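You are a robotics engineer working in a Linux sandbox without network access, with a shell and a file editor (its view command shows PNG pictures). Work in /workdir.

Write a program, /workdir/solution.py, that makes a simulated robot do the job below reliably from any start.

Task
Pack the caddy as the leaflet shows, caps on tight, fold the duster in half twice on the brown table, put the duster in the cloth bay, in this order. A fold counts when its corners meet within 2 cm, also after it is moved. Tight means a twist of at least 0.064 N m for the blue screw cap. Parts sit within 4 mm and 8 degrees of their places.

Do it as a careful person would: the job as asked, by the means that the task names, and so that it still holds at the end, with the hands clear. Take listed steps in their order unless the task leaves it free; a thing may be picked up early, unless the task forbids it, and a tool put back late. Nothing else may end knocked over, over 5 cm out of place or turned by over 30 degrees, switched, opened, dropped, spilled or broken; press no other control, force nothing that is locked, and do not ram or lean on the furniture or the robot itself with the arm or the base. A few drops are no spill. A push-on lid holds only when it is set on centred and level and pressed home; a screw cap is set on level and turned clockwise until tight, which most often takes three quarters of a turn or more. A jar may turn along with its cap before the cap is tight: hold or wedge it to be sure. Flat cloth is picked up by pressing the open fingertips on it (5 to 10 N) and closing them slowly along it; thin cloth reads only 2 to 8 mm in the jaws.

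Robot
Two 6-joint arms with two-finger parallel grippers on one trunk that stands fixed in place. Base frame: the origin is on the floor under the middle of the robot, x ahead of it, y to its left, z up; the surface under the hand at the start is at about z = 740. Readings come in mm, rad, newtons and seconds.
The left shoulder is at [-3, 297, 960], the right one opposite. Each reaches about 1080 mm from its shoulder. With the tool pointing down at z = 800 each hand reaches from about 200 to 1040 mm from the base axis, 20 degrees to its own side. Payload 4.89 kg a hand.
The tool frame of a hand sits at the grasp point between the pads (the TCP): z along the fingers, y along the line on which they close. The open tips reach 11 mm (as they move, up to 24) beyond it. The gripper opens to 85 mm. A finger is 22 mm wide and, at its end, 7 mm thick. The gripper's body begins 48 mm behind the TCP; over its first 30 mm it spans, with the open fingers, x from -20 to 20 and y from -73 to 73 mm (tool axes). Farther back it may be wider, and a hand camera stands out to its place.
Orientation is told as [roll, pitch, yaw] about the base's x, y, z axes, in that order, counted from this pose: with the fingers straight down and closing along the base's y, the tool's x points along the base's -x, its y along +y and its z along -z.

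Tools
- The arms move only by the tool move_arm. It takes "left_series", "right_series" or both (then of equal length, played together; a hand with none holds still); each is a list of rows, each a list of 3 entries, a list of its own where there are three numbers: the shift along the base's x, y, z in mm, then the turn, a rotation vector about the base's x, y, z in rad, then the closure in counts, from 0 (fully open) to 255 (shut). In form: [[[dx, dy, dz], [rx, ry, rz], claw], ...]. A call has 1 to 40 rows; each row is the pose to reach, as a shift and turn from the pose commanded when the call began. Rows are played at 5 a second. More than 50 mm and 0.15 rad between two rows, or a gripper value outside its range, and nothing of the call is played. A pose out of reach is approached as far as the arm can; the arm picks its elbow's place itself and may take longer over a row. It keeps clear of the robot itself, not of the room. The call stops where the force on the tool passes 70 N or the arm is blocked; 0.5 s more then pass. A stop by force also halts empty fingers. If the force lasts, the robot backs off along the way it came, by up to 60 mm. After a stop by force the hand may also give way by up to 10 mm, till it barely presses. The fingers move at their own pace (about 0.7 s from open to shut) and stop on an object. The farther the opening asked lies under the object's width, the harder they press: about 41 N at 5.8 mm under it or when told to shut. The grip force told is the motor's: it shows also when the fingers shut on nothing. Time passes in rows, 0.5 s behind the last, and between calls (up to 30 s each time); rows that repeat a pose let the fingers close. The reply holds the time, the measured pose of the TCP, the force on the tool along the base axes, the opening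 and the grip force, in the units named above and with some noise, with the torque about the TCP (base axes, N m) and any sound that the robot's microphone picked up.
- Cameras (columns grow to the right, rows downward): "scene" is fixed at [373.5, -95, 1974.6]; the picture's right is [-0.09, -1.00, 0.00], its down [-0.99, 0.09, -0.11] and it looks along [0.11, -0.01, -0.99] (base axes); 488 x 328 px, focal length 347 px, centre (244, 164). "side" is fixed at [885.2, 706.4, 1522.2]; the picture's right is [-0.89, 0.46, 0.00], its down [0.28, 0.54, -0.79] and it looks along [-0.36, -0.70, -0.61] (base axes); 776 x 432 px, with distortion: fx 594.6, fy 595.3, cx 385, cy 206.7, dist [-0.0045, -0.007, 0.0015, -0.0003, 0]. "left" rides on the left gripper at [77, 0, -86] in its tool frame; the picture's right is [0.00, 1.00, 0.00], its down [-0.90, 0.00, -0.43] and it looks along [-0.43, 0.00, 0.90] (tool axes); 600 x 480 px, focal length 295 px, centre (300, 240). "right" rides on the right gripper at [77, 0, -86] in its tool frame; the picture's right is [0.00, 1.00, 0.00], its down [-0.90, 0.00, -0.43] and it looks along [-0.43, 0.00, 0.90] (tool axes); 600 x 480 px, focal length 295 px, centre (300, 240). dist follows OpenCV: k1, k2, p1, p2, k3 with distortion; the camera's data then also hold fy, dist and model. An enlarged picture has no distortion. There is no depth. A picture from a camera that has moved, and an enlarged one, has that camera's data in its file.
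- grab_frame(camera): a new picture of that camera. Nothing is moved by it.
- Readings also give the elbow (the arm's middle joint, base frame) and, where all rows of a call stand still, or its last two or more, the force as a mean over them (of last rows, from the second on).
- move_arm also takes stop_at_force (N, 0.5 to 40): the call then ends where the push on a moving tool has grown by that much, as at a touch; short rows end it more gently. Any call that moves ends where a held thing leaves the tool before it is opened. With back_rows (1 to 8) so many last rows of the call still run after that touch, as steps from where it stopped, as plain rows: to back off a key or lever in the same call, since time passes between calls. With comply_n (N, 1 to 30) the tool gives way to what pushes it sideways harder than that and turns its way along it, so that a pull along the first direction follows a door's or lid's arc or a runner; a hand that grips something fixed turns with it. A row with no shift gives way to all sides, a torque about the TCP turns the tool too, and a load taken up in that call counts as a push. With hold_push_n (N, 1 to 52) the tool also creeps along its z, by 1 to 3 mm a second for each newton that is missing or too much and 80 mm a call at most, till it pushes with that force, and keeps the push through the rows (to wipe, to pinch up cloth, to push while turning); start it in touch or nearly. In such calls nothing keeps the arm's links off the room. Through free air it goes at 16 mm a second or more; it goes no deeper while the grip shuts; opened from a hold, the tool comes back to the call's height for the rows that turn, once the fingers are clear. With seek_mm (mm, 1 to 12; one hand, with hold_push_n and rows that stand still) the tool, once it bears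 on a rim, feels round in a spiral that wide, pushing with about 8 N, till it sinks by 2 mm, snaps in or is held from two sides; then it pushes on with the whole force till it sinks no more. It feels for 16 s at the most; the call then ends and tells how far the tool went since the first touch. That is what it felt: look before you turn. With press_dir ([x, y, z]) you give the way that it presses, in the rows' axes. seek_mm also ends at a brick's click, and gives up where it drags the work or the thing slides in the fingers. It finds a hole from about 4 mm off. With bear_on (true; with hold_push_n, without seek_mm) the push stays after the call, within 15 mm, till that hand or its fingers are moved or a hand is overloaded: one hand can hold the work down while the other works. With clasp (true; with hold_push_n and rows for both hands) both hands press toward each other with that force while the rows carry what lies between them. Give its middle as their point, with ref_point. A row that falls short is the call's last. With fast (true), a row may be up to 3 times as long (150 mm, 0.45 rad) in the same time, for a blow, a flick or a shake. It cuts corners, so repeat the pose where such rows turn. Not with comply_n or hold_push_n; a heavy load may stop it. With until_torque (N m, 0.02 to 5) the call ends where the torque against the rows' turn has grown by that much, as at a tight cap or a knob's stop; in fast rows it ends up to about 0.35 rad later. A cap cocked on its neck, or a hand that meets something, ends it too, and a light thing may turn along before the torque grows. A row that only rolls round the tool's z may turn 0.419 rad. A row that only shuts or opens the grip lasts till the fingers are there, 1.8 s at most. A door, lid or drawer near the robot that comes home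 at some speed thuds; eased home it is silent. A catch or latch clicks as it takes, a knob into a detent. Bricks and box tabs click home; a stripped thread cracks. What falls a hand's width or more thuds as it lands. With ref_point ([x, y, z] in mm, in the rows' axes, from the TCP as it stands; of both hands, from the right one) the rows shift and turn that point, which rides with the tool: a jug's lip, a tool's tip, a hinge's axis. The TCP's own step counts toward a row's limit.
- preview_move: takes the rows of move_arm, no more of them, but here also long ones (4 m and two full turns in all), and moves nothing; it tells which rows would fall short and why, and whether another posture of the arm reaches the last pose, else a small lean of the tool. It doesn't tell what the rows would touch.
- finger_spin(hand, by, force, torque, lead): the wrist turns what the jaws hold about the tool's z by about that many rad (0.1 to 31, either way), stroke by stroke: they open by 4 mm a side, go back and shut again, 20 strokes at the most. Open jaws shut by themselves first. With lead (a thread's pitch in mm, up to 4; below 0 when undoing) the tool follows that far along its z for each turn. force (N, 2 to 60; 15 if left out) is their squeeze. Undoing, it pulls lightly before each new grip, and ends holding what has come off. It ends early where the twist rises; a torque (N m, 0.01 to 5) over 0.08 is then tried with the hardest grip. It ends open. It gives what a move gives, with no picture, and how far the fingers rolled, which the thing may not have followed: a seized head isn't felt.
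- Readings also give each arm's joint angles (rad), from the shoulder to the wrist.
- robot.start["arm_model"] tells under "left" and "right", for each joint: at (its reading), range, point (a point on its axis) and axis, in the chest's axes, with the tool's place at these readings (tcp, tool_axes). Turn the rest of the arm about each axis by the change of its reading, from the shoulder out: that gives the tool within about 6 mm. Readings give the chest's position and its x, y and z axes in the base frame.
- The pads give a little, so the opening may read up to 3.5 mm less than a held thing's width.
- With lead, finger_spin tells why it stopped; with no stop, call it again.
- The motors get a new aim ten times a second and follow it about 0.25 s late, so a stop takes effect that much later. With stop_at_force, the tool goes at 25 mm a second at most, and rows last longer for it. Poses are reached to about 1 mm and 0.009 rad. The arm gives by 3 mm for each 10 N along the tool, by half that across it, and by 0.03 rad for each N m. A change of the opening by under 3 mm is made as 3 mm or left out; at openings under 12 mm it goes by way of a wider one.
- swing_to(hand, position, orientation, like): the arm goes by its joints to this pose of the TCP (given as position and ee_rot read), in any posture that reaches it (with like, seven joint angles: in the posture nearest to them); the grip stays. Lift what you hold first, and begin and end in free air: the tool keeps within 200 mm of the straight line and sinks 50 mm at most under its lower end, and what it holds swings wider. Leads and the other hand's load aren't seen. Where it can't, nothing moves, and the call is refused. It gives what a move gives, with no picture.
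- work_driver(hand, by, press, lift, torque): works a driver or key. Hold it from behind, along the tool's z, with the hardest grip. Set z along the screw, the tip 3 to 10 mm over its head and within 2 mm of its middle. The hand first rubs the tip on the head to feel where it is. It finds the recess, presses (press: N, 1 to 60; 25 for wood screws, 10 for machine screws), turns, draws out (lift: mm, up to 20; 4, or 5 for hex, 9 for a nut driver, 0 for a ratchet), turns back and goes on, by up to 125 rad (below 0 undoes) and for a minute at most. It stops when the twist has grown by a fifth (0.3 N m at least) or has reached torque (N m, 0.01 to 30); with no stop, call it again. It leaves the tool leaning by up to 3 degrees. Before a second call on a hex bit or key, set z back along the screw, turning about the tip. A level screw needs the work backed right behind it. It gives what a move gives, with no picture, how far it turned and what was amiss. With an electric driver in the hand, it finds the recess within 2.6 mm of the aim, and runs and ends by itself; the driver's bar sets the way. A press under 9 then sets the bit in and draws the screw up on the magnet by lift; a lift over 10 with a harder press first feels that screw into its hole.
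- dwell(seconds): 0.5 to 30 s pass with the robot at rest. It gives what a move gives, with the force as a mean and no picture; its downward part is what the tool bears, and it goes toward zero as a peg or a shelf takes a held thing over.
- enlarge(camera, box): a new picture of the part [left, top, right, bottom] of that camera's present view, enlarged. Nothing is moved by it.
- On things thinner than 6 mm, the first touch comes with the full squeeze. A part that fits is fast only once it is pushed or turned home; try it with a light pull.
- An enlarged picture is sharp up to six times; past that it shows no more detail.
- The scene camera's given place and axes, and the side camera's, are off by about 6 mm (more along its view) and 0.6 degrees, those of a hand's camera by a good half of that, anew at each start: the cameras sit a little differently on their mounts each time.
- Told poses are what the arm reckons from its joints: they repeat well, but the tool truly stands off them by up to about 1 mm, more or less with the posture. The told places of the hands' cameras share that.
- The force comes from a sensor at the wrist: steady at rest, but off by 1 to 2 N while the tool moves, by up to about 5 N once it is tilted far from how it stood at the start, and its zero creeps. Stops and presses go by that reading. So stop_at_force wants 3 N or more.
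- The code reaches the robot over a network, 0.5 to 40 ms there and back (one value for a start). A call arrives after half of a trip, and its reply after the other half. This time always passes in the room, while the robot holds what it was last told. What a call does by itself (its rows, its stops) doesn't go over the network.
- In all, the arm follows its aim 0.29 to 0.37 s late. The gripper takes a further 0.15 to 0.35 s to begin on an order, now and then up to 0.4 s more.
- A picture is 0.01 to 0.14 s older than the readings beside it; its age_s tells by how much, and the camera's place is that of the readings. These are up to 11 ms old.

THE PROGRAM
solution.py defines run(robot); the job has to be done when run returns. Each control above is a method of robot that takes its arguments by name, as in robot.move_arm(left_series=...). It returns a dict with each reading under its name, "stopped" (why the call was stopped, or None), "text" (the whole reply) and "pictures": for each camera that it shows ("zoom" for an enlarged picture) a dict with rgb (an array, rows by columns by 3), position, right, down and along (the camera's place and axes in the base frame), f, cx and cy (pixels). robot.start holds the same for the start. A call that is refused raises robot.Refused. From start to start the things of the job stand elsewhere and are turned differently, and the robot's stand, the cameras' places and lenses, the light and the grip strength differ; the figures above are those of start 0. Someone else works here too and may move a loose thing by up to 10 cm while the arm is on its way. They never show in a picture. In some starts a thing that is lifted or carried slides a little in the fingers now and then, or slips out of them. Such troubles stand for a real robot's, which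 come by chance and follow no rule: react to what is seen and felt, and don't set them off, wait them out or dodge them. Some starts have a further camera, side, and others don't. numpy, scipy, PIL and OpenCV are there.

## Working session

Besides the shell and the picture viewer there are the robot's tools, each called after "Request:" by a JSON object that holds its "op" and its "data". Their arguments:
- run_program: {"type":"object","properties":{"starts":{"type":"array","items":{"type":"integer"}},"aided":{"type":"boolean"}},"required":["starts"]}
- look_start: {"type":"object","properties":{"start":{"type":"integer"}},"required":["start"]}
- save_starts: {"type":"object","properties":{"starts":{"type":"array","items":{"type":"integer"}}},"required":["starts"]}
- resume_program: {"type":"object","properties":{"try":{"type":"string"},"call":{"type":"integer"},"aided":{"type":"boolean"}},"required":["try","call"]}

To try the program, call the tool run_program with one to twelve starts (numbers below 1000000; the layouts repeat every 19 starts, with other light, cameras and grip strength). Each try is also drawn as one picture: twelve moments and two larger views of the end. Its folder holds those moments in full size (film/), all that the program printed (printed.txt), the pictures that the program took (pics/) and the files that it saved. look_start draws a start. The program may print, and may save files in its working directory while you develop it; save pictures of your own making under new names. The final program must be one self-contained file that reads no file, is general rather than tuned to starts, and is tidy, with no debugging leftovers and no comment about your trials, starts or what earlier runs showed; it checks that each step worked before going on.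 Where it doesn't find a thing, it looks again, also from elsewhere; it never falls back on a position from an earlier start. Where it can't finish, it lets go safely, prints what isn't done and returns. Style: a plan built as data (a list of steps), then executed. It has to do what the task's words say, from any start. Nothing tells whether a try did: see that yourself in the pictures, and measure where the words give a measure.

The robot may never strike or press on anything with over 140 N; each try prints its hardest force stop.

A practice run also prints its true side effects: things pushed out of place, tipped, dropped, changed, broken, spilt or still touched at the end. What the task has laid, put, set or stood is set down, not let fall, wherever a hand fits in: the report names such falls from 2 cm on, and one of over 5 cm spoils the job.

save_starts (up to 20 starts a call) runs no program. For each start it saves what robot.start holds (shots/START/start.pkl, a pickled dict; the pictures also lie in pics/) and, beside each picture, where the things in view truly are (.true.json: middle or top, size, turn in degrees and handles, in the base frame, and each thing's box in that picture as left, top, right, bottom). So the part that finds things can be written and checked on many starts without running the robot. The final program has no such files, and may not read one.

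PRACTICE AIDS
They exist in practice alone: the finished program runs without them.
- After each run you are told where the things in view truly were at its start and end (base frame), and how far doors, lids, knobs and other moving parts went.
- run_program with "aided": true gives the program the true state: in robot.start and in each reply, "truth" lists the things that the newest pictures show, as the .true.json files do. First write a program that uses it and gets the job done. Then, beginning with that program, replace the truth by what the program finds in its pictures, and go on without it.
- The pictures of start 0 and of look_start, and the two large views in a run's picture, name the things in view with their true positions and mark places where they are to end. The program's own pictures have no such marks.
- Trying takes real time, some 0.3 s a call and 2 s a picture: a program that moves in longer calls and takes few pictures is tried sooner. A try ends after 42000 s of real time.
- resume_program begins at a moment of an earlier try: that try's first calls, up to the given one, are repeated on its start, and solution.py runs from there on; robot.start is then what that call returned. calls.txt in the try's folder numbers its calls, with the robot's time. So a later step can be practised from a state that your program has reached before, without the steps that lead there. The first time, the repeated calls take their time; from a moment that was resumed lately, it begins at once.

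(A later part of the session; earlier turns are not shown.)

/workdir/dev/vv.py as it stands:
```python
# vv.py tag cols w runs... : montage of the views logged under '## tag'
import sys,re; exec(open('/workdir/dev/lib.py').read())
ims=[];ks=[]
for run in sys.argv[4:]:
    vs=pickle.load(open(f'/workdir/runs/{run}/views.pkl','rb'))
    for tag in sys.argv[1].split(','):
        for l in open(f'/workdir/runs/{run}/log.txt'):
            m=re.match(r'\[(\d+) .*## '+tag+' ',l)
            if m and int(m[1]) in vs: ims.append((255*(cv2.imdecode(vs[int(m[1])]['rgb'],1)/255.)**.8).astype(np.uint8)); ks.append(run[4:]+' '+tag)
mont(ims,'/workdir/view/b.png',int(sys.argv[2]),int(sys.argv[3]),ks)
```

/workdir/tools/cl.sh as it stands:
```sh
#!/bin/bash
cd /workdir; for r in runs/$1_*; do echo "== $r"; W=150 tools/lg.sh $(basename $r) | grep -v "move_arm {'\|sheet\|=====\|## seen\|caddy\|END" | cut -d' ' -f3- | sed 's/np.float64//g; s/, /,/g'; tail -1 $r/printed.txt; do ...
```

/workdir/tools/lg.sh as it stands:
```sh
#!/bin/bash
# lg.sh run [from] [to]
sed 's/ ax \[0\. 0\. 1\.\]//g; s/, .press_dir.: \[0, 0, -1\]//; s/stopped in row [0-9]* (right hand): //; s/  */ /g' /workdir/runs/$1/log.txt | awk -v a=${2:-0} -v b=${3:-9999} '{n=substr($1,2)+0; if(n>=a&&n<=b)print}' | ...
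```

Request:
{"op": "run_program", "data": {"starts": [0,1,2,3,4,5,6,7,8,10,11,12], "aided": true}}

```text
start 0: the program ran to its end; ended at 182 s after 68 calls; force stops 0; side effects: none; picture: runs/024_start0/film.png
truly, at the start (base frame, mm): dropper bottle middle [524.0, -175.0, 785.0], turned 159.0 degrees; red spray can middle [521.0, -246.0, 793.0], turned -53.0 degrees; dust blower middle [550.0, -386.0, 796.0], turned -77.0 degrees; polish jar middle [549.0, -483.0, 764.0], turned -93.0 degrees; swab tube middle [526.0, -563.0, 778.0], turned -131.0 degrees; soft dusting brush middle [442.0, -434.0, 759.0], turned -2.0 degrees; stiff flux brush middle [478.0, -435.0, 759.0], turned -2.0 degrees; blue screw cap middle [465.0, -153.0, 750.0], turned -114.0 degrees; red snap cap middle [433.0, -266.0, 755.0], turned -157.0 degrees; green push cap middle [587.0, -145.0, 748.0], turned 104.0 degrees; duster middle [630.0, 72.0, 741.0], its own corners [[440.0, 213.0, 742.0], [489.0, -107.0, 741.0], [809.0, -63.0, 741.0], [760.0, 256.0, 741.0]], 100% lying open; brown table top [744.0, -170.0, 740.0], turned -90.0 degrees; cloth bay top [709.0, -283.0, 746.0], turned -90.0 degrees; brush rest middle [461.0, -420.0, 749.0], turned -92.0 degrees; teal caddy middle [709.0, -360.0, 766.0], turned -90.0 degrees; label middle [652.0, 375.0, 815.0], turned -90.0 degrees
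truly, at the end (base frame, mm): dropper bottle middle [524.0, -175.0, 785.0], turned 159.0 degrees; red spray can middle [521.0, -246.0, 793.0], turned -53.0 degrees; dust blower middle [550.0, -386.0, 796.0], turned -77.0 degrees; polish jar middle [549.0, -483.0, 764.0], turned -93.0 degrees; swab tube middle [526.0, -563.0, 778.0], turned -131.0 degrees; soft dusting brush middle [442.0, -434.0, 759.0], turned -2.0 degrees; stiff flux brush middle [478.0, -435.0, 759.0], turned -2.0 degrees; blue screw cap middle [465.0, -153.0, 750.0], turned -114.0 degrees; red snap cap middle [433.0, -266.0, 755.0], turned -157.0 degrees; green push cap middle [587.0, -145.0, 748.0], turned 104.0 degrees; duster middle [704.0, -293.0, 754.0], its own corners [[790.0, -230.0, 747.0], [730.0, -213.0, 747.0], [774.0, -214.0, 747.0], [775.0, -217.0, 749.0]], 24% lying open; brown table top [744.0, -170.0, 740.0], turned -90.0 degrees; cloth bay top [709.0, -283.0, 746.0], turned -90.0 degrees; cleaning kit leaflet middle [967.0, -317.0, 873.0], turned -92.0 degrees; teal caddy middle [709.0, -360.0, 766.0], turned -90.0 degrees; wire reel middle [504.0, 395.0, 750.0], turned -90.0 degrees
truly, parts that move: mailer right inner wall turns from 90 (shut) to 0 (open) degrees: 0 at the start, 0 to 0 on the way, 0 at the end

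start 1: the program ran to its end; ended at 186 s after 67 calls; force stops 0; side effects: none; picture: runs/024_start1/film.png
truly, at the start (base frame, mm): dropper bottle middle [515.0, -220.0, 785.0], turned 104.0 degrees; red spray can middle [499.0, -285.0, 793.0], turned -97.0 degrees; dust blower middle [504.0, -374.0, 796.0], turned -99.0 degrees; polish jar middle [503.0, -467.0, 764.0], turned -89.0 degrees; swab tube middle [515.0, -548.0, 778.0], turned -178.0 degrees; soft dusting brush middle [380.0, -454.0, 759.0], turned 5.0 degrees; stiff flux brush middle [416.0, -451.0, 759.0], turned 5.0 degrees; blue screw cap middle [461.0, -177.0, 750.0], turned -1.0 degrees; red snap cap middle [403.0, -265.0, 755.0], turned -92.0 degrees; green push cap middle [402.0, -334.0, 748.0], turned 150.0 degrees; duster middle [589.0, 70.0, 741.0], its own corners [[439.0, 253.0, 742.0], [410.0, -69.0, 741.0], [731.0, -105.0, 741.0], [760.0, 216.0, 741.0]], 100% lying open; brown table top [694.0, -170.0, 740.0], turned -90.0 degrees; cloth bay top [659.0, -283.0, 746.0], turned -90.0 degrees; brush rest middle [397.0, -438.0, 749.0], turned -85.0 degrees; teal caddy middle [659.0, -360.0, 766.0], turned -90.0 degrees; label middle [602.0, 375.0, 815.0], turned -90.0 degrees
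truly, at the end (base frame, mm): dropper bottle middle [515.0, -220.0, 785.0], turned 104.0 degrees; red spray can middle [499.0, -285.0, 793.0], turned -97.0 degrees; dust blower middle [504.0, -374.0, 796.0], turned -99.0 degrees; polish jar middle [503.0, -467.0, 764.0], turned -89.0 degrees; swab tube middle [515.0, -548.0, 778.0], turned -178.0 degrees; soft dusting brush middle [380.0, -454.0, 759.0], turned 5.0 degrees; stiff flux brush middle [416.0, -451.0, 759.0], turned 5.0 degrees; blue screw cap middle [461.0, -177.0, 750.0], turned -1.0 degrees; red snap cap middle [403.0, -265.0, 755.0], turned -92.0 degrees; green push cap middle [402.0, -334.0, 748.0], turned 150.0 degrees; duster middle [659.0, -279.0, 751.0], its own corners [[748.0, -233.0, 751.0], [731.0, -194.0, 747.0], [735.0, -191.0, 748.0], [741.0, -211.0, 752.0]], 29% lying open; brown table top [694.0, -170.0, 740.0], turned -90.0 degrees; cloth bay top [659.0, -283.0, 746.0], turned -90.0 degrees; cleaning kit leaflet middle [889.0, -353.0, 873.0], turned -90.0 degrees; teal caddy middle [659.0, -360.0, 766.0], turned -90.0 degrees; label middle [602.0, 375.0, 815.0], turned -90.0 degrees
truly, parts that move: mailer right inner wall turns from 90 (shut) to 0 (open) degrees: 0 at the start, 0 to 0 on the way, 0 at the end

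start 2: the program ran to its end; ended at 183 s after 68 calls; force stops 0; side effects: none; picture: runs/024_start2/film.png
truly, at the start (base frame, mm): dropper bottle middle [447.0, -169.0, 785.0], turned -148.0 degrees; red spray can middle [425.0, -260.0, 793.0], turned -79.0 degrees; dust blower middle [445.0, -377.0, 796.0], turned -66.0 degrees; polish jar middle [442.0, -506.0, 764.0], turned -73.0 degrees; swab tube middle [500.0, -574.0, 778.0], turned 102.0 degrees; soft dusting brush middle [337.0, -445.0, 759.0], turned 5.0 degrees; stiff flux brush middle [373.0, -442.0, 759.0], turned 5.0 degrees; blue screw cap middle [382.0, -158.0, 750.0], turned 176.0 degrees; red snap cap middle [341.0, -270.0, 755.0], turned -101.0 degrees; green push cap middle [371.0, -337.0, 748.0], turned -84.0 degrees; duster middle [538.0, 67.0, 741.0], its own corners [[350.0, 212.0, 742.0], [394.0, -109.0, 741.0], [715.0, -72.0, 741.0], [671.0, 249.0, 741.0]], 100% lying open; brown table top [644.0, -170.0, 740.0], turned -90.0 degrees; cloth bay top [609.0, -283.0, 746.0], turned -90.0 degrees; brush rest middle [355.0, -428.0, 749.0], turned -85.0 degrees; teal caddy middle [609.0, -360.0, 766.0], turned -90.0 degrees; cleaning kit leaflet middle [859.0, -245.0, 873.0], turned -87.0 degrees
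truly, at the end (base frame, mm): dropper bottle middle [447.0, -169.0, 785.0], turned -148.0 degrees; red spray can middle [425.0, -260.0, 793.0], turned -79.0 degrees; dust blower middle [445.0, -377.0, 796.0], turned -66.0 degrees; polish jar middle [442.0, -506.0, 764.0], turned -73.0 degrees; swab tube middle [500.0, -574.0, 778.0], turned 102.0 degrees; soft dusting brush middle [337.0, -445.0, 759.0], turned 5.0 degrees; stiff flux brush middle [373.0, -442.0, 759.0], turned 5.0 degrees; blue screw cap middle [382.0, -158.0, 750.0], turned 176.0 degrees; red snap cap middle [341.0, -270.0, 755.0], turned -101.0 degrees; green push cap middle [371.0, -337.0, 748.0], turned -84.0 degrees; duster middle [610.0, -285.0, 751.0], its own corners [[692.0, -225.0, 754.0], [679.0, -201.0, 747.0], [699.0, -210.0, 747.0], [694.0, -214.0, 749.0]], 28% lying open; brown table top [644.0, -170.0, 740.0], turned -90.0 degrees; cloth bay top [609.0, -283.0, 746.0], turned -90.0 degrees; cleaning kit leaflet middle [859.0, -245.0, 873.0], turned -87.0 degrees; teal caddy middle [609.0, -360.0, 766.0], turned -90.0 degrees; label middle [552.0, 375.0, 815.0], turned -90.0 degrees

start 3: the program ran to its end; ended at 200 s after 74 calls; force stops 0; side effects: none; picture: runs/024_start3/film.png
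truly, at the start (base frame, mm): dropper bottle middle [615.0, -258.0, 785.0], turned -92.0 degrees; red spray can middle [586.0, -331.0, 793.0], turned -90.0 degrees; dust blower middle [604.0, -444.0, 796.0], turned -102.0 degrees; polish jar middle [602.0, -536.0, 764.0], turned -87.0 degrees; swab tube middle [499.0, -617.0, 778.0], turned -28.0 degrees; soft dusting brush middle [486.0, -509.0, 759.0], turned 0.0 degrees; stiff flux brush middle [522.0, -509.0, 759.0], turned 0.0 degrees; blue screw cap middle [699.0, -194.0, 750.0], turned -167.0 degrees; red snap cap middle [510.0, -319.0, 755.0], turned 51.0 degrees; green push cap middle [527.0, -398.0, 748.0], turned 42.0 degrees; duster middle [707.0, -5.0, 741.0], its own corners [[530.0, 153.0, 742.0], [550.0, -170.0, 741.0], [873.0, -156.0, 741.0], [853.0, 166.0, 741.0]], 100% lying open; brown table top [794.0, -220.0, 740.0], turned -90.0 degrees; cloth bay top [759.0, -333.0, 746.0], turned -90.0 degrees; brush rest middle [505.0, -494.0, 749.0], turned -90.0 degrees; label middle [702.0, 325.0, 815.0], turned -90.0 degrees; wire reel middle [554.0, 345.0, 750.0], turned -90.0 degrees
truly, at the end (base frame, mm): dropper bottle middle [615.0, -258.0, 785.0], turned -92.0 degrees; red spray can middle [586.0, -331.0, 793.0], turned -90.0 degrees; dust blower middle [604.0, -444.0, 796.0], turned -102.0 degrees; polish jar middle [602.0, -536.0, 764.0], turned -87.0 degrees; swab tube middle [499.0, -617.0, 778.0], turned -28.0 degrees; soft dusting brush middle [486.0, -509.0, 759.0], turned 0.0 degrees; stiff flux brush middle [522.0, -509.0, 759.0], turned 0.0 degrees; blue screw cap middle [697.0, -196.0, 750.0], turned -173.0 degrees; red snap cap middle [510.0, -319.0, 755.0], turned 51.0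 degrees; green push cap middle [527.0, -398.0, 748.0], turned 42.0 degrees; duster middle [767.0, -339.0, 753.0], its own corners [[859.0, -305.0, 766.0], [840.0, -261.0, 747.0], [859.0, -280.0, 752.0], [859.0, -288.0, 751.0]], 27% lying open; brown table top [794.0, -220.0, 740.0], turned -90.0 degrees; cloth bay top [759.0, -333.0, 746.0], turned -90.0 degrees; cleaning kit leaflet middle [999.0, -317.0, 873.0], turned -90.0 degrees; teal caddy middle [759.0, -410.0, 766.0], turned -90.0 degrees; wire reel middle [554.0, 345.0, 750.0], turned -90.0 degrees
truly, parts that move: mailer right front ear turns from 90 (shut) to 0 (open) degrees: -0 at the start, -0 to -0 on the way, -0 at the end

start 4: the program ran to its end; ended at 177 s after 72 calls; force stops 0; side effects: none; picture: runs/024_start4/film.png
truly, at the start (base frame, mm): dropper bottle middle [474.0, -166.0, 785.0], turned 12.0 degrees; red spray can middle [602.0, -267.0, 793.0], turned -123.0 degrees; dust blower middle [589.0, -367.0, 796.0], turned -97.0 degrees; polish jar middle [593.0, -482.0, 764.0], turned -112.0 degrees; swab tube middle [577.0, -556.0, 778.0], turned -37.0 degrees; soft dusting brush middle [494.0, -460.0, 759.0], turned 0.0 degrees; stiff flux brush middle [530.0, -460.0, 759.0], turned 0.0 degrees; blue screw cap middle [538.0, -230.0, 750.0], turned 104.0 degrees; red snap cap middle [593.0, -157.0, 755.0], turned -96.0 degrees; green push cap middle [526.0, -328.0, 748.0], turned -92.0 degrees; duster middle [669.0, 82.0, 741.0], its own corners [[504.0, 251.0, 742.0], [503.0, -72.0, 741.0], [826.0, -80.0, 741.0], [827.0, 243.0, 741.0]], 100% lying open; brown table top [794.0, -170.0, 740.0], turned -90.0 degrees; cloth bay top [759.0, -283.0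, 746.0], turned -90.0 degrees; brush rest middle [513.0, -445.0, 749.0], turned -90.0 degrees; teal caddy middle [759.0, -360.0, 766.0], turned -90.0 degrees
truly, at the end (base frame, mm): dropper bottle middle [474.0, -166.0, 785.0], turned 12.0 degrees; red spray can middle [602.0, -267.0, 793.0], turned -123.0 degrees; dust blower middle [589.0, -367.0, 796.0], turned -97.0 degrees; polish jar middle [593.0, -482.0, 764.0], turned -112.0 degrees; swab tube middle [577.0, -556.0, 778.0], turned -37.0 degrees; soft dusting brush middle [494.0, -460.0, 759.0], turned 0.0 degrees; stiff flux brush middle [530.0, -460.0, 759.0], turned 0.0 degrees; blue screw cap middle [538.0, -230.0, 750.0], turned 104.0 degrees; red snap cap middle [593.0, -157.0, 755.0], turned -96.0 degrees; green push cap middle [526.0, -328.0, 748.0], turned -92.0 degrees; duster middle [761.0, -265.0, 755.0], its own corners [[679.0, -321.0, 750.0], [692.0, -332.0, 747.0], [684.0, -346.0, 747.0], [684.0, -333.0, 749.0]], 25% lying open; brown table top [794.0, -170.0, 740.0], turned -90.0 degrees; cloth bay top [759.0, -283.0, 746.0], turned -90.0 degrees; teal caddy middle [759.0, -360.0, 766.0], turned -90.0 degrees; brush rest middle [513.0, -445.0, 749.0], turned -90.0 degrees; cleaning kit leaflet middle [1009.0, -326.0, 873.0], turned -85.0 degrees
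truly, parts that move: mailer right inner wall turns from 90 (shut) to 0 (open) degrees: 0 at the start, 0 to 0 on the way, 0 at the end

start 5: the program ran to its end; ended at 177 s after 70 calls; force stops 0; side effects: none; picture: runs/024_start5/film.png
truly, at the start (base frame, mm): dropper bottle middle [490.0, -253.0, 785.0], turned -91.0 degrees; red spray can middle [410.0, -316.0, 793.0], turned -112.0 degrees; dust blower middle [463.0, -393.0, 796.0], turned -94.0 degrees; polish jar middle [505.0, -501.0, 764.0], turned -76.0 degrees; swab tube middle [474.0, -586.0, 778.0], turned 179.0 degrees; soft dusting brush middle [390.0, -510.0, 759.0], turned -2.0 degrees; stiff flux brush middle [426.0, -512.0, 759.0], turned -2.0 degrees; blue screw cap middle [426.0, -248.0, 750.0], turned 37.0 degrees; red snap cap middle [378.0, -186.0, 755.0], turned -165.0 degrees; green push cap middle [385.0, -390.0, 748.0], turned -117.0 degrees; duster middle [568.0, 45.0, 741.0], its own corners [[392.0, 204.0, 742.0], [411.0, -119.0, 741.0], [733.0, -107.0, 741.0], [715.0, 215.0, 741.0]], 100% lying open; brown table top [694.0, -220.0, 740.0], turned -90.0 degrees; cloth bay top [659.0, -333.0, 746.0], turned -90.0 degrees; brush rest middle [410.0, -496.0, 749.0], turned -92.0 degrees; teal caddy middle [659.0, -410.0, 766.0], turned -90.0 degrees
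truly, at the end (base frame, mm): dropper bottle middle [490.0, -253.0, 785.0], turned -91.0 degrees; red spray can middle [410.0, -316.0, 793.0], turned -112.0 degrees; dust blower middle [463.0, -393.0, 796.0], turned -94.0 degrees; polish jar middle [505.0, -501.0, 764.0], turned -76.0 degrees; swab tube middle [474.0, -586.0, 778.0], turned 179.0 degrees; soft dusting brush middle [390.0, -510.0, 759.0], turned -2.0 degrees; stiff flux brush middle [426.0, -512.0, 759.0], turned -2.0 degrees; blue screw cap middle [426.0, -248.0, 750.0], turned 37.0 degrees; red snap cap middle [378.0, -186.0, 755.0], turned -165.0 degrees; green push cap middle [385.0, -390.0, 748.0], turned -117.0 degrees; duster middle [665.0, -275.0, 770.0], its own corners [[706.0, -393.0, 747.0], [698.0, -317.0, 748.0], [644.0, -191.0, 743.0], [684.0, -212.0, 742.0]], 23% lying open; brown table top [694.0, -220.0, 740.0], turned -90.0 degrees; cloth bay top [659.0, -333.0, 746.0], turned -90.0 degrees; cleaning kit leaflet middle [917.0, -297.0, 873.0], turned -91.0 degrees; teal caddy middle [659.0, -410.0, 766.0], turned -90.0 degrees; label middle [602.0, 325.0, 815.0], turned -90.0 degrees
truly, parts that move: mailer right inner wall turns from 90 (shut) to 0 (open) degrees: 0 at the start, 0 to 0 on the way, 0 at the end

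start 6: the program ran to its end; ended at 200 s after 74 calls; force stops 0; side effects: none; picture: runs/024_start6/film.png
truly, at the start (base frame, mm): dropper bottle middle [539.0, -272.0, 785.0], turned 81.0 degrees; red spray can middle [611.0, -269.0, 793.0], turned -98.0 degrees; dust blower middle [607.0, -384.0, 796.0], turned -81.0 degrees; polish jar middle [597.0, -489.0, 764.0], turned -102.0 degrees; swab tube middle [613.0, -565.0, 778.0], turned 48.0 degrees; soft dusting brush middle [501.0, -515.0, 759.0], turned -2.0 degrees; stiff flux brush middle [537.0, -516.0, 759.0], turned -2.0 degrees; blue screw cap middle [497.0, -114.0, 750.0], turned 8.0 degrees; red snap cap middle [472.0, -322.0, 755.0], turned 77.0 degrees; green push cap middle [516.0, -398.0, 748.0], turned -74.0 degrees; duster middle [704.0, -21.0, 741.0], its own corners [[520.0, 128.0, 742.0], [556.0, -194.0, 741.0], [877.0, -164.0, 741.0], [841.0, 158.0, 741.0]], 100% lying open; brown table top [794.0, -220.0, 740.0], turned -90.0 degrees; cloth bay top [759.0, -333.0, 746.0], turned -90.0 degrees; brush rest middle [520.0, -501.0, 749.0], turned -92.0 degrees
truly, at the end (base frame, mm): dropper bottle middle [539.0, -272.0, 785.0], turned 81.0 degrees; red spray can middle [612.0, -270.0, 793.0], turned -97.0 degrees; dust blower middle [607.0, -384.0, 796.0], turned -81.0 degrees; polish jar middle [597.0, -489.0, 764.0], turned -102.0 degrees; swab tube middle [613.0, -565.0, 778.0], turned 48.0 degrees; soft dusting brush middle [501.0, -515.0, 759.0], turned -2.0 degrees; stiff flux brush middle [537.0, -516.0, 759.0], turned -2.0 degrees; blue screw cap middle [497.0, -114.0, 750.0], turned 8.0 degrees; red snap cap middle [472.0, -322.0, 755.0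], turned 77.0 degrees; green push cap middle [516.0, -398.0, 748.0], turned -74.0 degrees; duster middle [750.0, -335.0, 751.0], its own corners [[844.0, -285.0, 747.0], [784.0, -235.0, 759.0], [824.0, -242.0, 749.0], [815.0, -250.0, 750.0]], 30% lying open; brown table top [794.0, -220.0, 740.0], turned -90.0 degrees; cloth bay top [759.0, -333.0, 746.0], turned -90.0 degrees; cleaning kit leaflet middle [999.0, -336.0, 873.0], turned -95.0 degrees; teal caddy middle [759.0, -410.0, 766.0], turned -90.0 degrees; wire reel middle [554.0, 345.0, 750.0], turned -90.0 degrees
truly, parts that move: mailer right outer wall turns from 90 (shut) to 0 (open) degrees: -0 at the start, -0 to -0 on the way, -0 at the end; mailer right inner wall turns from 90 (shut) to 0 (open) degrees: 0 at the start, 0 to 0 on the way, 0 at the end; mailer right front ear turns from 90 (shut) to 0 (open) degrees: -0 at the start, -0 to -0 on the way, -0 at the end

start 7: the program ran to its end; ended at 191 s after 72 calls; force stops 0; side effects: none; picture: runs/024_start7/film.png
truly, at the start (base frame, mm): dropper bottle middle [461.0, -157.0, 785.0], turned -103.0 degrees; red spray can middle [311.0, -93.0, 793.0], turned 116.0 degrees; dust blower middle [427.0, -336.0, 796.0], turned -159.0 degrees; polish jar middle [452.0, -419.0, 764.0], turned -75.0 degrees; swab tube middle [486.0, -579.0, 778.0], turned 178.0 degrees; soft dusting brush middle [340.0, -473.0, 759.0], turned -8.0 degrees; stiff flux brush middle [376.0, -478.0, 759.0], turned -8.0 degrees; blue screw cap middle [468.0, -216.0, 750.0], turned -124.0 degrees; red snap cap middle [345.0, -271.0, 755.0], turned 174.0 degrees; green push cap middle [337.0, -332.0, 748.0], turned 151.0 degrees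; duster middle [533.0, 80.0, 741.0], its own corners [[368.0, 249.0, 742.0], [367.0, -74.0, 741.0], [690.0, -82.0, 741.0], [691.0, 241.0, 741.0]], 100% lying open; brown table top [644.0, -170.0, 740.0], turned -90.0 degrees; cloth bay top [609.0, -283.0, 746.0], turned -90.0 degrees; brush rest middle [361.0, -461.0, 749.0], turned -98.0 degrees; teal caddy middle [609.0, -360.0, 766.0], turned -90.0 degrees; cleaning kit leaflet middle [830.0, -310.0, 873.0], turned -89.0 degrees
truly, at the end (base frame, mm): dropper bottle middle [461.0, -157.0, 785.0], turned -103.0 degrees; red spray can middle [311.0, -93.0, 793.0], turned 116.0 degrees; dust blower middle [427.0, -336.0, 796.0], turned -159.0 degrees; polish jar middle [452.0, -419.0, 764.0], turned -75.0 degrees; swab tube middle [486.0, -579.0, 778.0], turned 178.0 degrees; soft dusting brush middle [340.0, -473.0, 759.0], turned -8.0 degrees; stiff flux brush middle [376.0, -478.0, 759.0], turned -8.0 degrees; blue screw cap middle [468.0, -216.0, 750.0], turned -124.0 degrees; red snap cap middle [345.0, -271.0, 755.0], turned 174.0 degrees; green push cap middle [337.0, -332.0, 748.0], turned 151.0 degrees; duster middle [604.0, -307.0, 753.0], its own corners [[688.0, -250.0, 754.0], [674.0, -223.0, 749.0], [675.0, -220.0, 751.0], [679.0, -239.0, 749.0]], 26% lying open; brown table top [644.0, -170.0, 740.0], turned -90.0 degrees; cloth bay top [609.0, -283.0, 746.0], turned -90.0 degrees; cleaning kit leaflet middle [830.0, -310.0, 873.0], turned -89.0 degrees; teal caddy middle [609.0, -360.0, 766.0], turned -90.0 degrees; label middle [552.0, 375.0, 815.0], turned -90.0 degrees

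start 8: the program ran to its end; ended at 186 s after 76 calls; force stops 0; side effects: none; picture: runs/024_start8/film.png
truly, at the start (base frame, mm): dropper bottle middle [544.0, -240.0, 785.0], turned -72.0 degrees; red spray can middle [598.0, -317.0, 793.0], turned -85.0 degrees; dust blower middle [602.0, -410.0, 796.0], turned -79.0 degrees; polish jar middle [599.0, -491.0, 764.0], turned -86.0 degrees; swab tube middle [632.0, -625.0, 778.0], turned -82.0 degrees; soft dusting brush middle [499.0, -513.0, 759.0], turned -7.0 degrees; stiff flux brush middle [535.0, -517.0, 759.0], turned -7.0 degrees; blue screw cap middle [460.0, -410.0, 750.0], turned 179.0 degrees; red snap cap middle [519.0, -316.0, 755.0], turned -173.0 degrees; green push cap middle [515.0, -403.0, 748.0], turned -163.0 degrees; duster middle [718.0, -24.0, 741.0], its own corners [[538.0, 130.0, 742.0], [565.0, -192.0, 741.0], [887.0, -172.0, 741.0], [861.0, 150.0, 741.0]], 100% lying open; brown table top [794.0, -220.0, 740.0], turned -90.0 degrees; cloth bay top [759.0, -333.0, 746.0], turned -90.0 degrees; brush rest middle [519.0, -500.0, 749.0], turned -97.0 degrees; label middle [702.0, 325.0, 815.0], turned -90.0 degrees; wire reel middle [554.0, 345.0, 750.0], turned -90.0 degrees
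truly, at the end (base frame, mm): dropper bottle middle [544.0, -240.0, 785.0], turned -72.0 degrees; red spray can middle [598.0, -317.0, 793.0], turned -85.0 degrees; dust blower middle [602.0, -410.0, 796.0], turned -79.0 degrees; polish jar middle [599.0, -491.0, 764.0], turned -86.0 degrees; swab tube middle [632.0, -625.0, 778.0], turned -82.0 degrees; soft dusting brush middle [499.0, -513.0, 759.0], turned -7.0 degrees; stiff flux brush middle [535.0, -517.0, 759.0], turned -7.0 degrees; blue screw cap middle [460.0, -410.0, 750.0], turned 179.0 degrees; red snap cap middle [519.0, -316.0, 755.0], turned -173.0 degrees; green push cap middle [515.0, -403.0, 748.0], turned -163.0 degrees; duster middle [694.0, -364.0, 768.0], its own corners [[693.0, -326.0, 750.0], [655.0, -408.0, 792.0], [653.0, -330.0, 741.0], [617.0, -396.0, 741.0]], 22% lying open; brown table top [794.0, -220.0, 740.0], turned -90.0 degrees; cloth bay top [759.0, -333.0, 746.0], turned -90.0 degrees; teal caddy middle [759.0, -410.0, 766.0], turned -90.0 degrees; brush rest middle [519.0, -500.0, 749.0], turned -97.0 degrees; cleaning kit leaflet middle [1020.0, -330.0, 873.0], turned -93.0 degrees
truly, parts that move: mailer right inner wall turns from 90 (shut) to 0 (open) degrees: 0 at the start, 0 to 0 on the way, 0 at the end; mailer right front ear turns from 90 (shut) to 0 (open) degrees: -0 at the start, -0 to -0 on the way, -0 at the end

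start 10: the program ran to its end; ended at 192 s after 73 calls; force stops 0; side effects: none; picture: runs/024_start10/film.png
truly, at the start (base frame, mm): dropper bottle middle [426.0, -310.0, 785.0], turned -79.0 degrees; red spray can middle [434.0, -378.0, 793.0], turned -79.0 degrees; dust blower middle [431.0, -478.0, 796.0], turned -79.0 degrees; polish jar middle [352.0, -247.0, 764.0], turned 94.0 degrees; swab tube middle [491.0, -689.0, 778.0], turned -55.0 degrees; soft dusting brush middle [352.0, -608.0, 759.0], turned -13.0 degrees; stiff flux brush middle [387.0, -616.0, 759.0], turned -13.0 degrees; blue screw cap middle [494.0, -236.0, 750.0], turned 42.0 degrees; red snap cap middle [349.0, -320.0, 755.0], turned -10.0 degrees; green push cap middle [335.0, -394.0, 748.0], turned -100.0 degrees; duster middle [554.0, -30.0, 741.0], its own corners [[378.0, 128.0, 742.0], [397.0, -195.0, 741.0], [720.0, -182.0, 741.0], [701.0, 141.0, 741.0]], 100% lying open; brown table top [644.0, -270.0, 740.0], turned -90.0 degrees; cloth bay top [609.0, -383.0, 746.0], turned -90.0 degrees; brush rest middle [373.0, -597.0, 749.0], turned -103.0 degrees; teal caddy middle [609.0, -460.0, 766.0], turned -90.0 degrees; label middle [552.0, 275.0, 815.0], turned -90.0 degrees
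truly, at the end (base frame, mm): dropper bottle middle [426.0, -310.0, 785.0], turned -79.0 degrees; red spray can middle [434.0, -378.0, 793.0], turned -79.0 degrees; dust blower middle [431.0, -478.0, 796.0], turned -79.0 degrees; polish jar middle [352.0, -247.0, 764.0], turned 94.0 degrees; swab tube middle [491.0, -689.0, 778.0], turned -55.0 degrees; soft dusting brush middle [352.0, -608.0, 759.0], turned -13.0 degrees; stiff flux brush middle [387.0, -616.0, 759.0], turned -13.0 degrees; blue screw cap middle [494.0, -236.0, 750.0], turned 42.0 degrees; red snap cap middle [349.0, -320.0, 755.0], turned -10.0 degrees; green push cap middle [335.0, -394.0, 748.0], turned -100.0 degrees; duster middle [600.0, -386.0, 751.0], its own corners [[677.0, -313.0, 750.0], [663.0, -293.0, 747.0], [663.0, -291.0, 751.0], [665.0, -307.0, 750.0]], 27% lying open; brown table top [644.0, -270.0, 740.0], turned -90.0 degrees; cloth bay top [609.0, -383.0, 746.0], turned -90.0 degrees; cleaning kit leaflet middle [841.0, -428.0, 873.0], turned -88.0 degrees; teal caddy middle [609.0, -460.0, 766.0], turned -90.0 degrees; label middle [552.0, 275.0, 815.0], turned -90.0 degrees
truly, parts that move: mailer right inner wall turns from 90 (shut) to 0 (open) degrees: 0 at the start, 0 to 0 on the way, 0 at the end

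start 11: the program ran to its end; ended at 197 s after 74 calls; force stops 0; side effects: none; picture: runs/024_start11/film.png
truly, at the start (base frame, mm): dropper bottle middle [607.0, -140.0, 786.0], turned -97.0 degrees; red spray can middle [601.0, -273.0, 793.0], turned -72.0 degrees; dust blower middle [600.0, -360.0, 796.0], turned -121.0 degrees; polish jar middle [591.0, -500.0, 764.0], turned -82.0 degrees; swab tube middle [503.0, -554.0, 778.0], turned 36.0 degrees; soft dusting brush middle [483.0, -430.0, 759.0], turned 7.0 degrees; stiff flux brush middle [518.0, -426.0, 759.0], turned 7.0 degrees; blue screw cap middle [482.0, -205.0, 750.0], turned -178.0 degrees; red snap cap middle [519.0, -278.0, 755.0], turned -76.0 degrees; green push cap middle [706.0, -575.0, 748.0], turned 83.0 degrees; duster middle [686.0, 29.0, 741.0], its own corners [[517.0, 193.0, 741.0], [527.0, -129.0, 741.0], [847.0, -128.0, 741.0], [838.0, 195.0, 741.0]], 100% lying open; brown table top [794.0, -170.0, 740.0], turned -90.0 degrees; cloth bay top [759.0, -283.0, 746.0], turned -90.0 degrees; brush rest middle [499.0, -413.0, 749.0], turned -83.0 degrees; label middle [702.0, 375.0, 815.0], turned -90.0 degrees; wire reel middle [554.0, 395.0, 750.0], turned -90.0 degrees
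truly, at the end (base frame, mm): dropper bottle middle [610.0, -180.0, 785.0], turned -98.0 degrees; red spray can middle [601.0, -273.0, 793.0], turned -72.0 degrees; dust blower middle [600.0, -360.0, 796.0], turned -121.0 degrees; polish jar middle [591.0, -500.0, 764.0], turned -82.0 degrees; swab tube middle [503.0, -554.0, 778.0], turned 36.0 degrees; soft dusting brush middle [483.0, -430.0, 759.0], turned 7.0 degrees; stiff flux brush middle [518.0, -426.0, 759.0], turned 7.0 degrees; blue screw cap middle [482.0, -205.0, 750.0], turned -178.0 degrees; red snap cap middle [519.0, -278.0, 755.0], turned -76.0 degrees; green push cap middle [706.0, -575.0, 748.0], turned 83.0 degrees; duster middle [759.0, -282.0, 753.0], its own corners [[859.0, -236.0, 747.0], [794.0, -185.0, 747.0], [813.0, -185.0, 761.0], [836.0, -206.0, 747.0]], 29% lying open; brown table top [794.0, -170.0, 740.0], turned -90.0 degrees; cloth bay top [759.0, -283.0, 746.0], turned -90.0 degrees; cleaning kit leaflet middle [984.0, -318.0, 873.0], turned -92.0 degrees; teal caddy middle [759.0, -360.0, 766.0], turned -90.0 degrees; wire reel middle [554.0, 395.0, 750.0], turned -90.0 degrees
truly, parts that move: mailer right inner wall turns from 90 (shut) to 0 (open) degrees: 0 at the start, 0 to 0 on the way, 0 at the end

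start 12: the program ran to its end; ended at 191 s after 74 calls; force stops 0; side effects: none; picture: runs/024_start12/film.png
truly, at the start (base frame, mm): dropper bottle middle [580.0, -298.0, 785.0], turned -116.0 degrees; red spray can middle [547.0, -405.0, 793.0], turned -128.0 degrees; dust blower middle [590.0, -515.0, 796.0], turned -100.0 degrees; polish jar middle [600.0, -629.0, 764.0], turned 131.0 degrees; swab tube middle [560.0, -739.0, 778.0], turned 141.0 degrees; soft dusting brush middle [481.0, -615.0, 759.0], turned 6.0 degrees; stiff flux brush middle [517.0, -611.0, 759.0], turned 6.0 degrees; blue screw cap middle [519.0, -305.0, 750.0], turned -83.0 degrees; red snap cap middle [492.0, -727.0, 755.0], turned -5.0 degrees; green push cap middle [498.0, -472.0, 748.0], turned -100.0 degrees; duster middle [683.0, -79.0, 741.0], its own corners [[513.0, 85.0, 742.0], [521.0, -238.0, 741.0], [844.0, -237.0, 741.0], [837.0, 86.0, 741.0]], 100% lying open; brown table top [794.0, -320.0, 740.0], turned -90.0 degrees; cloth bay top [759.0, -433.0, 746.0], turned -90.0 degrees; label middle [702.0, 225.0, 815.0], turned -90.0 degrees; wire reel middle [554.0, 245.0, 750.0], turned -90.0 degrees; label feeder middle [745.0, 225.0, 777.0], turned -90.0 degrees
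truly, at the end (base frame, mm): dropper bottle middle [580.0, -298.0, 785.0], turned -116.0 degrees; red spray can middle [547.0, -405.0, 793.0], turned -128.0 degrees; dust blower middle [590.0, -515.0, 796.0], turned -100.0 degrees; polish jar middle [600.0, -629.0, 764.0], turned 131.0 degrees; swab tube middle [560.0, -739.0, 778.0], turned 141.0 degrees; soft dusting brush middle [481.0, -615.0, 759.0], turned 6.0 degrees; stiff flux brush middle [517.0, -611.0, 759.0], turned 6.0 degrees; blue screw cap middle [519.0, -305.0, 750.0], turned -83.0 degrees; red snap cap middle [492.0, -727.0, 755.0], turned -5.0 degrees; green push cap middle [498.0, -472.0, 748.0], turned -100.0 degrees; duster middle [773.0, -439.0, 757.0], its own corners [[849.0, -392.0, 759.0], [823.0, -344.0, 747.0], [855.0, -370.0, 754.0], [844.0, -379.0, 761.0]], 24% lying open; brown table top [794.0, -320.0, 740.0], turned -90.0 degrees; cloth bay top [759.0, -433.0, 746.0], turned -90.0 degrees; cleaning kit leaflet middle [982.0, -462.0, 873.0], turned -88.0 degrees; teal caddy middle [759.0, -510.0, 766.0], turned -90.0 degrees; mailer right front ear middle [517.0, 439.0, 741.0], turned to -0.0 degrees (shut 90.0, open 0.0)
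truly, parts that move: mailer right front ear turns from 90 (shut) to 0 (open) degrees: -0 at the start, -0 to -0 on the way, -0 at the end; mailer right inner wall turns from 90 (shut) to 0 (open) degrees: 0 at the start, 0 to 0 on the way, 0 at the end; mailer right wall top turns from 90 (shut) to 0 (open) degrees: 0 at the start, 0 to 0 on the way, 0 at the end
```

```bash
cd /workdir; tools/cl.sh 024 | grep -v "^closed\|## endz\|^length\|^$" | cut -c1-130; python dev/vv.py up,end 6 320 024_start{0,1,2,3,4,5,6,7,8,10,11,12}
```

```text
== runs/024_start0
0 [{},{},{'to': -90,'drag': 120}]
## f1 left [ -4. -11. 8.] right [-4. -3. 12.]
## f2 3d 12 rel1 [[7,3,1],[3,7,2],[-5,3,6]] z1 741 top 773
## closed 3d 10 rel1 [[6,3,1],[3,7,2],[-3,3,6]] z1 741 top 768 w 3.60
## up 3d 33 rel1 [[11,22,3],[4,32,6],[12,25,16]] z1 774 top 935 w 3.60
## down 3d 62 rel1 [[43,-2,2],[44,-5,3],[59,-18,0]] z1 747 top 774 w 3.60
## end 3d 62 rel1 [[44,-1,0],[45,-4,2],[60,-17,0]] z1 747 top 782 w 84.80
== runs/024_start1
1 [{},{},{'to': -90,'drag': 200}]
## f1 left [-5. -9. 11.] right [-5. -2. 11.]
## f2 3d 10 rel1 [[7,4,1],[3,6,2],[-1,0,6]] z1 741 top 774
## closed 3d 9 rel1 [[6,3,1],[4,6,2],[0,-1,7]] z1 741 top 775 w 6.30
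## up 3d 80 rel1 [[28,26,4],[22,25,25],[37,51,48]] z1 753 top 929 w 3.30
## down 3d 42 rel1 [[4,3,1],[9,-18,5],[15,-37,4]] z1 747 top 780 w 3.00
## end 3d 44 rel1 [[4,3,1],[10,-17,5],[17,-39,4]] z1 747 top 774 w 85.10
== runs/024_start10
10 [{},{'W': 36,'short': 22,'sweep': 46,'iron': 8},{'to': -90,'drag': 200,'off': -25}]
## f1 left [ 3. -7. 13.] right [-4. 0. 12.]
## f2 3d 7 rel1 [[6,0,1],[1,2,3],[4,-4,4]] z1 741 top 768
## ironed 3d 7 rel1 [[6,0,2],[1,2,3],[4,-4,4]] z1 741 top 768
## closed 3d 7 rel1 [[7,1,1],[2,2,3],[5,-3,3]] z1 741 top 767 w 6.40
## up 3d 41 rel1 [[-13,17,-4],[2,15,14],[1,34,23]] z1 755 top 932 w 3.50
## down 3d 26 rel1 [[0,2,4],[2,-14,3],[13,-21,3]] z1 747 top 775 w 3.50
## end 3d 26 rel1 [[0,2,4],[2,-14,3],[14,-20,3]] z1 747 top 769 w 84.70
== runs/024_start11
11 [{},{'W': 36,'short': 22,'sweep': 46,'h': 12,'iron': 8},{'to': -90,'drag': 120,'W': 62,'e': 20}]
## f1 left [ 4. -5. 11.] right [ 2. -4. 13.]
## f2 3d 19 rel1 [[-1,5,1],[-7,18,2],[-5,17,4]] z1 741 top 771
## ironed 3d 19 rel1 [[-1,5,1],[-6,18,2],[-4,16,2]] z1 741 top 771
## closed 3d 19 rel1 [[-2,6,1],[-6,18,2],[-4,17,3]] z1 741 top 774 w 7.90
## up 3d 67 rel1 [[0,5,-4],[4,25,15],[-2,59,32]] z1 746 top 922 w 6.50
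## down 3d 81 rel1 [[20,0,9],[43,-19,-7],[66,-46,-7]] z1 754 top 782 w 3.60
## end 3d 83 rel1 [[19,0,14],[42,-21,0],[65,-51,0]] z1 747 top 779 w 85.20
== runs/024_start12
12 [{},{'rel': 32,'sweep': 62,'iron': 8},{'to': -90,'drag': 35,'off': 25}]
## f1 left [ 3. -7. 12.] right [-2. -1. 10.]
## f2 3d 12 rel1 [[3,2,3],[2,-4,4],[1,-10,6]] z1 741 top 774
## ironed 3d 12 rel1 [[3,2,3],[2,-4,4],[1,-10,6]] z1 741 top 774
## closed 3d 17 rel1 [[3,3,3],[3,-4,4],[6,-14,5]] z1 741 top 772 w 5.80
## up 3d 83 rel1 [[22,27,29],[31,37,46],[34,46,61]] z1 755 top 941 w 3.50
## down 3d 55 rel1 [[31,-27,7],[20,-35,16],[25,-47,14]] z1 747 top 788 w 3.20
## end 3d 56 rel1 [[32,-26,7],[21,-35,14],[26,-48,12]] z1 747 top 782 w 84.80
== runs/024_start2
2 [{},{},{'to': -90,'drag': 35}]
## f1 left [-1. -7. 11.] right [-9. -1. 9.]
## f2 3d 11 rel1 [[10,1,0],[8,6,1],[2,0,8]] z1 741 top 773
## closed 3d 12 rel1 [[9,1,0],[8,5,1],[2,-1,9]] z1 741 top 772 w 5.60
## up 3d 48 rel1 [[12,27,9],[16,34,16],[9,39,27]] z1 761 top 931 w 3.10
## down 3d 28 rel1 [[20,-9,0],[15,-14,2],[11,-25,8]] z1 747 top 786 w 3.10
## end 3d 28 rel1 [[20,-9,0],[15,-13,2],[13,-24,7]] z1 747 top 778 w 84.70
== runs/024_start3
3 [{},{'iron': 8},{'to': -90,'drag': 120,'off': 25}]
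## f1 left [ 5. -7. 12.] right [-4. 0. 12.]
## f2 3d 7 rel1 [[5,0,2],[-2,1,3],[0,-5,4]] z1 741 top 771
## ironed 3d 7 rel1 [[5,0,2],[-1,1,3],[2,-5,4]] z1 741 top 771
## closed 3d 17 rel1 [[6,1,2],[0,0,3],[9,-14,3]] z1 741 top 772 w 4.40
## up 3d 38 rel1 [[-1,13,17],[-6,12,19],[-2,15,35]] z1 781 top 935 w 4.40
## down 3d 47 rel1 [[19,-17,6],[19,-24,5],[19,-39,19]] z1 747 top 783 w 4.40
## end 3d 52 rel1 [[19,-19,5],[19,-27,4],[19,-44,19]] z1 747 top 781 w 84.70
== runs/024_start4
4 [{},{'iron': 8},{'to': 90,'drag': 30}]
## f1 left [-1. -7. 12.] right [-6. -2. 11.]
## f2 3d 11 rel1 [[8,2,1],[3,1,3],[0,-5,5]] z1 741 top 770
## ironed 3d 11 rel1 [[8,2,1],[3,1,3],[1,-5,5]] z1 741 top 770
## closed 3d 12 rel1 [[8,2,1],[3,0,3],[3,-8,5]] z1 741 top 774 w 6.10
## up 3d 38 rel1 [[0,9,6],[-4,8,16],[2,18,33]] z1 774 top 932 w 4.70
## down 3d 26 rel1 [[9,13,0],[9,0,2],[13,-12,4]] z1 747 top 778 w 4.70
## end 3d 26 rel1 [[8,14,0],[8,1,2],[13,-11,3]] z1 747 top 777 w 85.00
== runs/024_start5
5 [{},{'iron': 8},{'to': 180,'drag': 30}]
## f1 left [-1. -8. 12.] right [-6. -2. 10.]
## f2 3d 16 rel1 [[7,3,2],[6,-3,3],[1,-12,6]] z1 741 top 766
## ironed 3d 16 rel1 [[7,3,2],[6,-3,3],[1,-12,6]] z1 741 top 766
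## closed 3d 15 rel1 [[8,3,1],[7,-3,3],[3,-10,6]] z1 741 top 768 w 9.60
## up 3d 93 rel1 [[-30,87,-7],[-38,61,-6],[2,70,55]] z1 749 top 933 w 9.20
## down 3d 211 rel1 [[-127,-52,-7],[-106,-12,-7],[75,9,-2]] z1 749 top 812 w 7.90
## end 3d 211 rel1 [[-126,-54,-5],[-105,-14,-6],[76,8,-1]] z1 748 top 812 w 84.80
== runs/024_start6
6 [{},{'inset': 72,'iron': 8},{'to': -90,'drag': 120,'W': 42,'e': 8}]
## f1 left [ 0. -9. 14.] right [-6. -2. 10.]
## f2 3d 10 rel1 [[7,2,2],[2,4,3],[-1,-1,7]] z1 741 top 771
## ironed 3d 10 rel1 [[7,2,2],[3,4,3],[-1,-1,7]] z1 741 top 771
## closed 3d 9 rel1 [[7,3,1],[4,3,3],[1,0,7]] z1 741 top 767 w 7.20
## up 3d 84 rel1 [[37,44,10],[31,48,18],[46,54,46]] z1 753 top 937 w 3.60
## down 3d 71 rel1 [[40,-7,-10],[31,-14,-8],[57,-41,-10]] z1 759 top 779 w 3.60
## end 3d 79 rel1 [[40,-7,-10],[31,-15,-9],[60,-50,-12]] z1 759 top 769 w 84.80
== runs/024_start7
7 [{},{'inset': 72,'h': 12,'iron': 8},{'to': -90,'drag': 120,'W': 62,'e': 10}]
## f1 left [-1. -6. 7.] right [-5. 0. 10.]
## f2 3d 15 rel1 [[7,2,1],[0,-4,3],[-6,-5,5]] z1 741 top 767
## ironed 3d 15 rel1 [[7,2,1],[0,-4,3],[-6,-4,5]] z1 741 top 767
## closed 3d 14 rel1 [[7,2,2],[0,-3,3],[-5,-4,5]] z1 741 top 773 w 7.70
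## up 3d 34 rel1 [[-6,16,-5],[-3,18,10],[7,23,24]] z1 778 top 932 w 6.00
## down 3d 30 rel1 [[1,3,3],[4,-17,2],[12,-25,7]] z1 748 top 781 w 6.50
## end 3d 33 rel1 [[1,3,2],[5,-16,0],[14,-27,5]] z1 749 top 779 w 84.70
== runs/024_start8
8 [{},{'h': 12,'iron': 8},{'to': 90,'drag': 30,'W': 42,'off': 25}]
## f1 left [-1. -9. 12.] right [-3. -3. 11.]
## f2 3d 171 rel1 [[4,3,8],[-80,-49,32],[30,-166,0]] z1 741 top 777
## ironed 3d 178 rel1 [[3,7,5],[-19,28,1],[51,-136,0]] z1 741 top 776
## closed 3d 180 rel1 [[4,5,4],[-11,32,1],[11,-147,0]] z1 741 top 775 w 7.50
## up 3d 214 rel1 [[4,12,-49],[-6,34,-50],[48,-93,113]] z1 791 top 980 w 7.50
## down 3d 104 rel1 [[0,-72,-54],[36,-6,-54],[-40,-76,-45]] z1 795 top 804 w 7.50
## end 3d 104 rel1 [[2,-78,-51],[38,-12,-51],[-38,-82,-42]] z1 792 top 802 w 84.80
```

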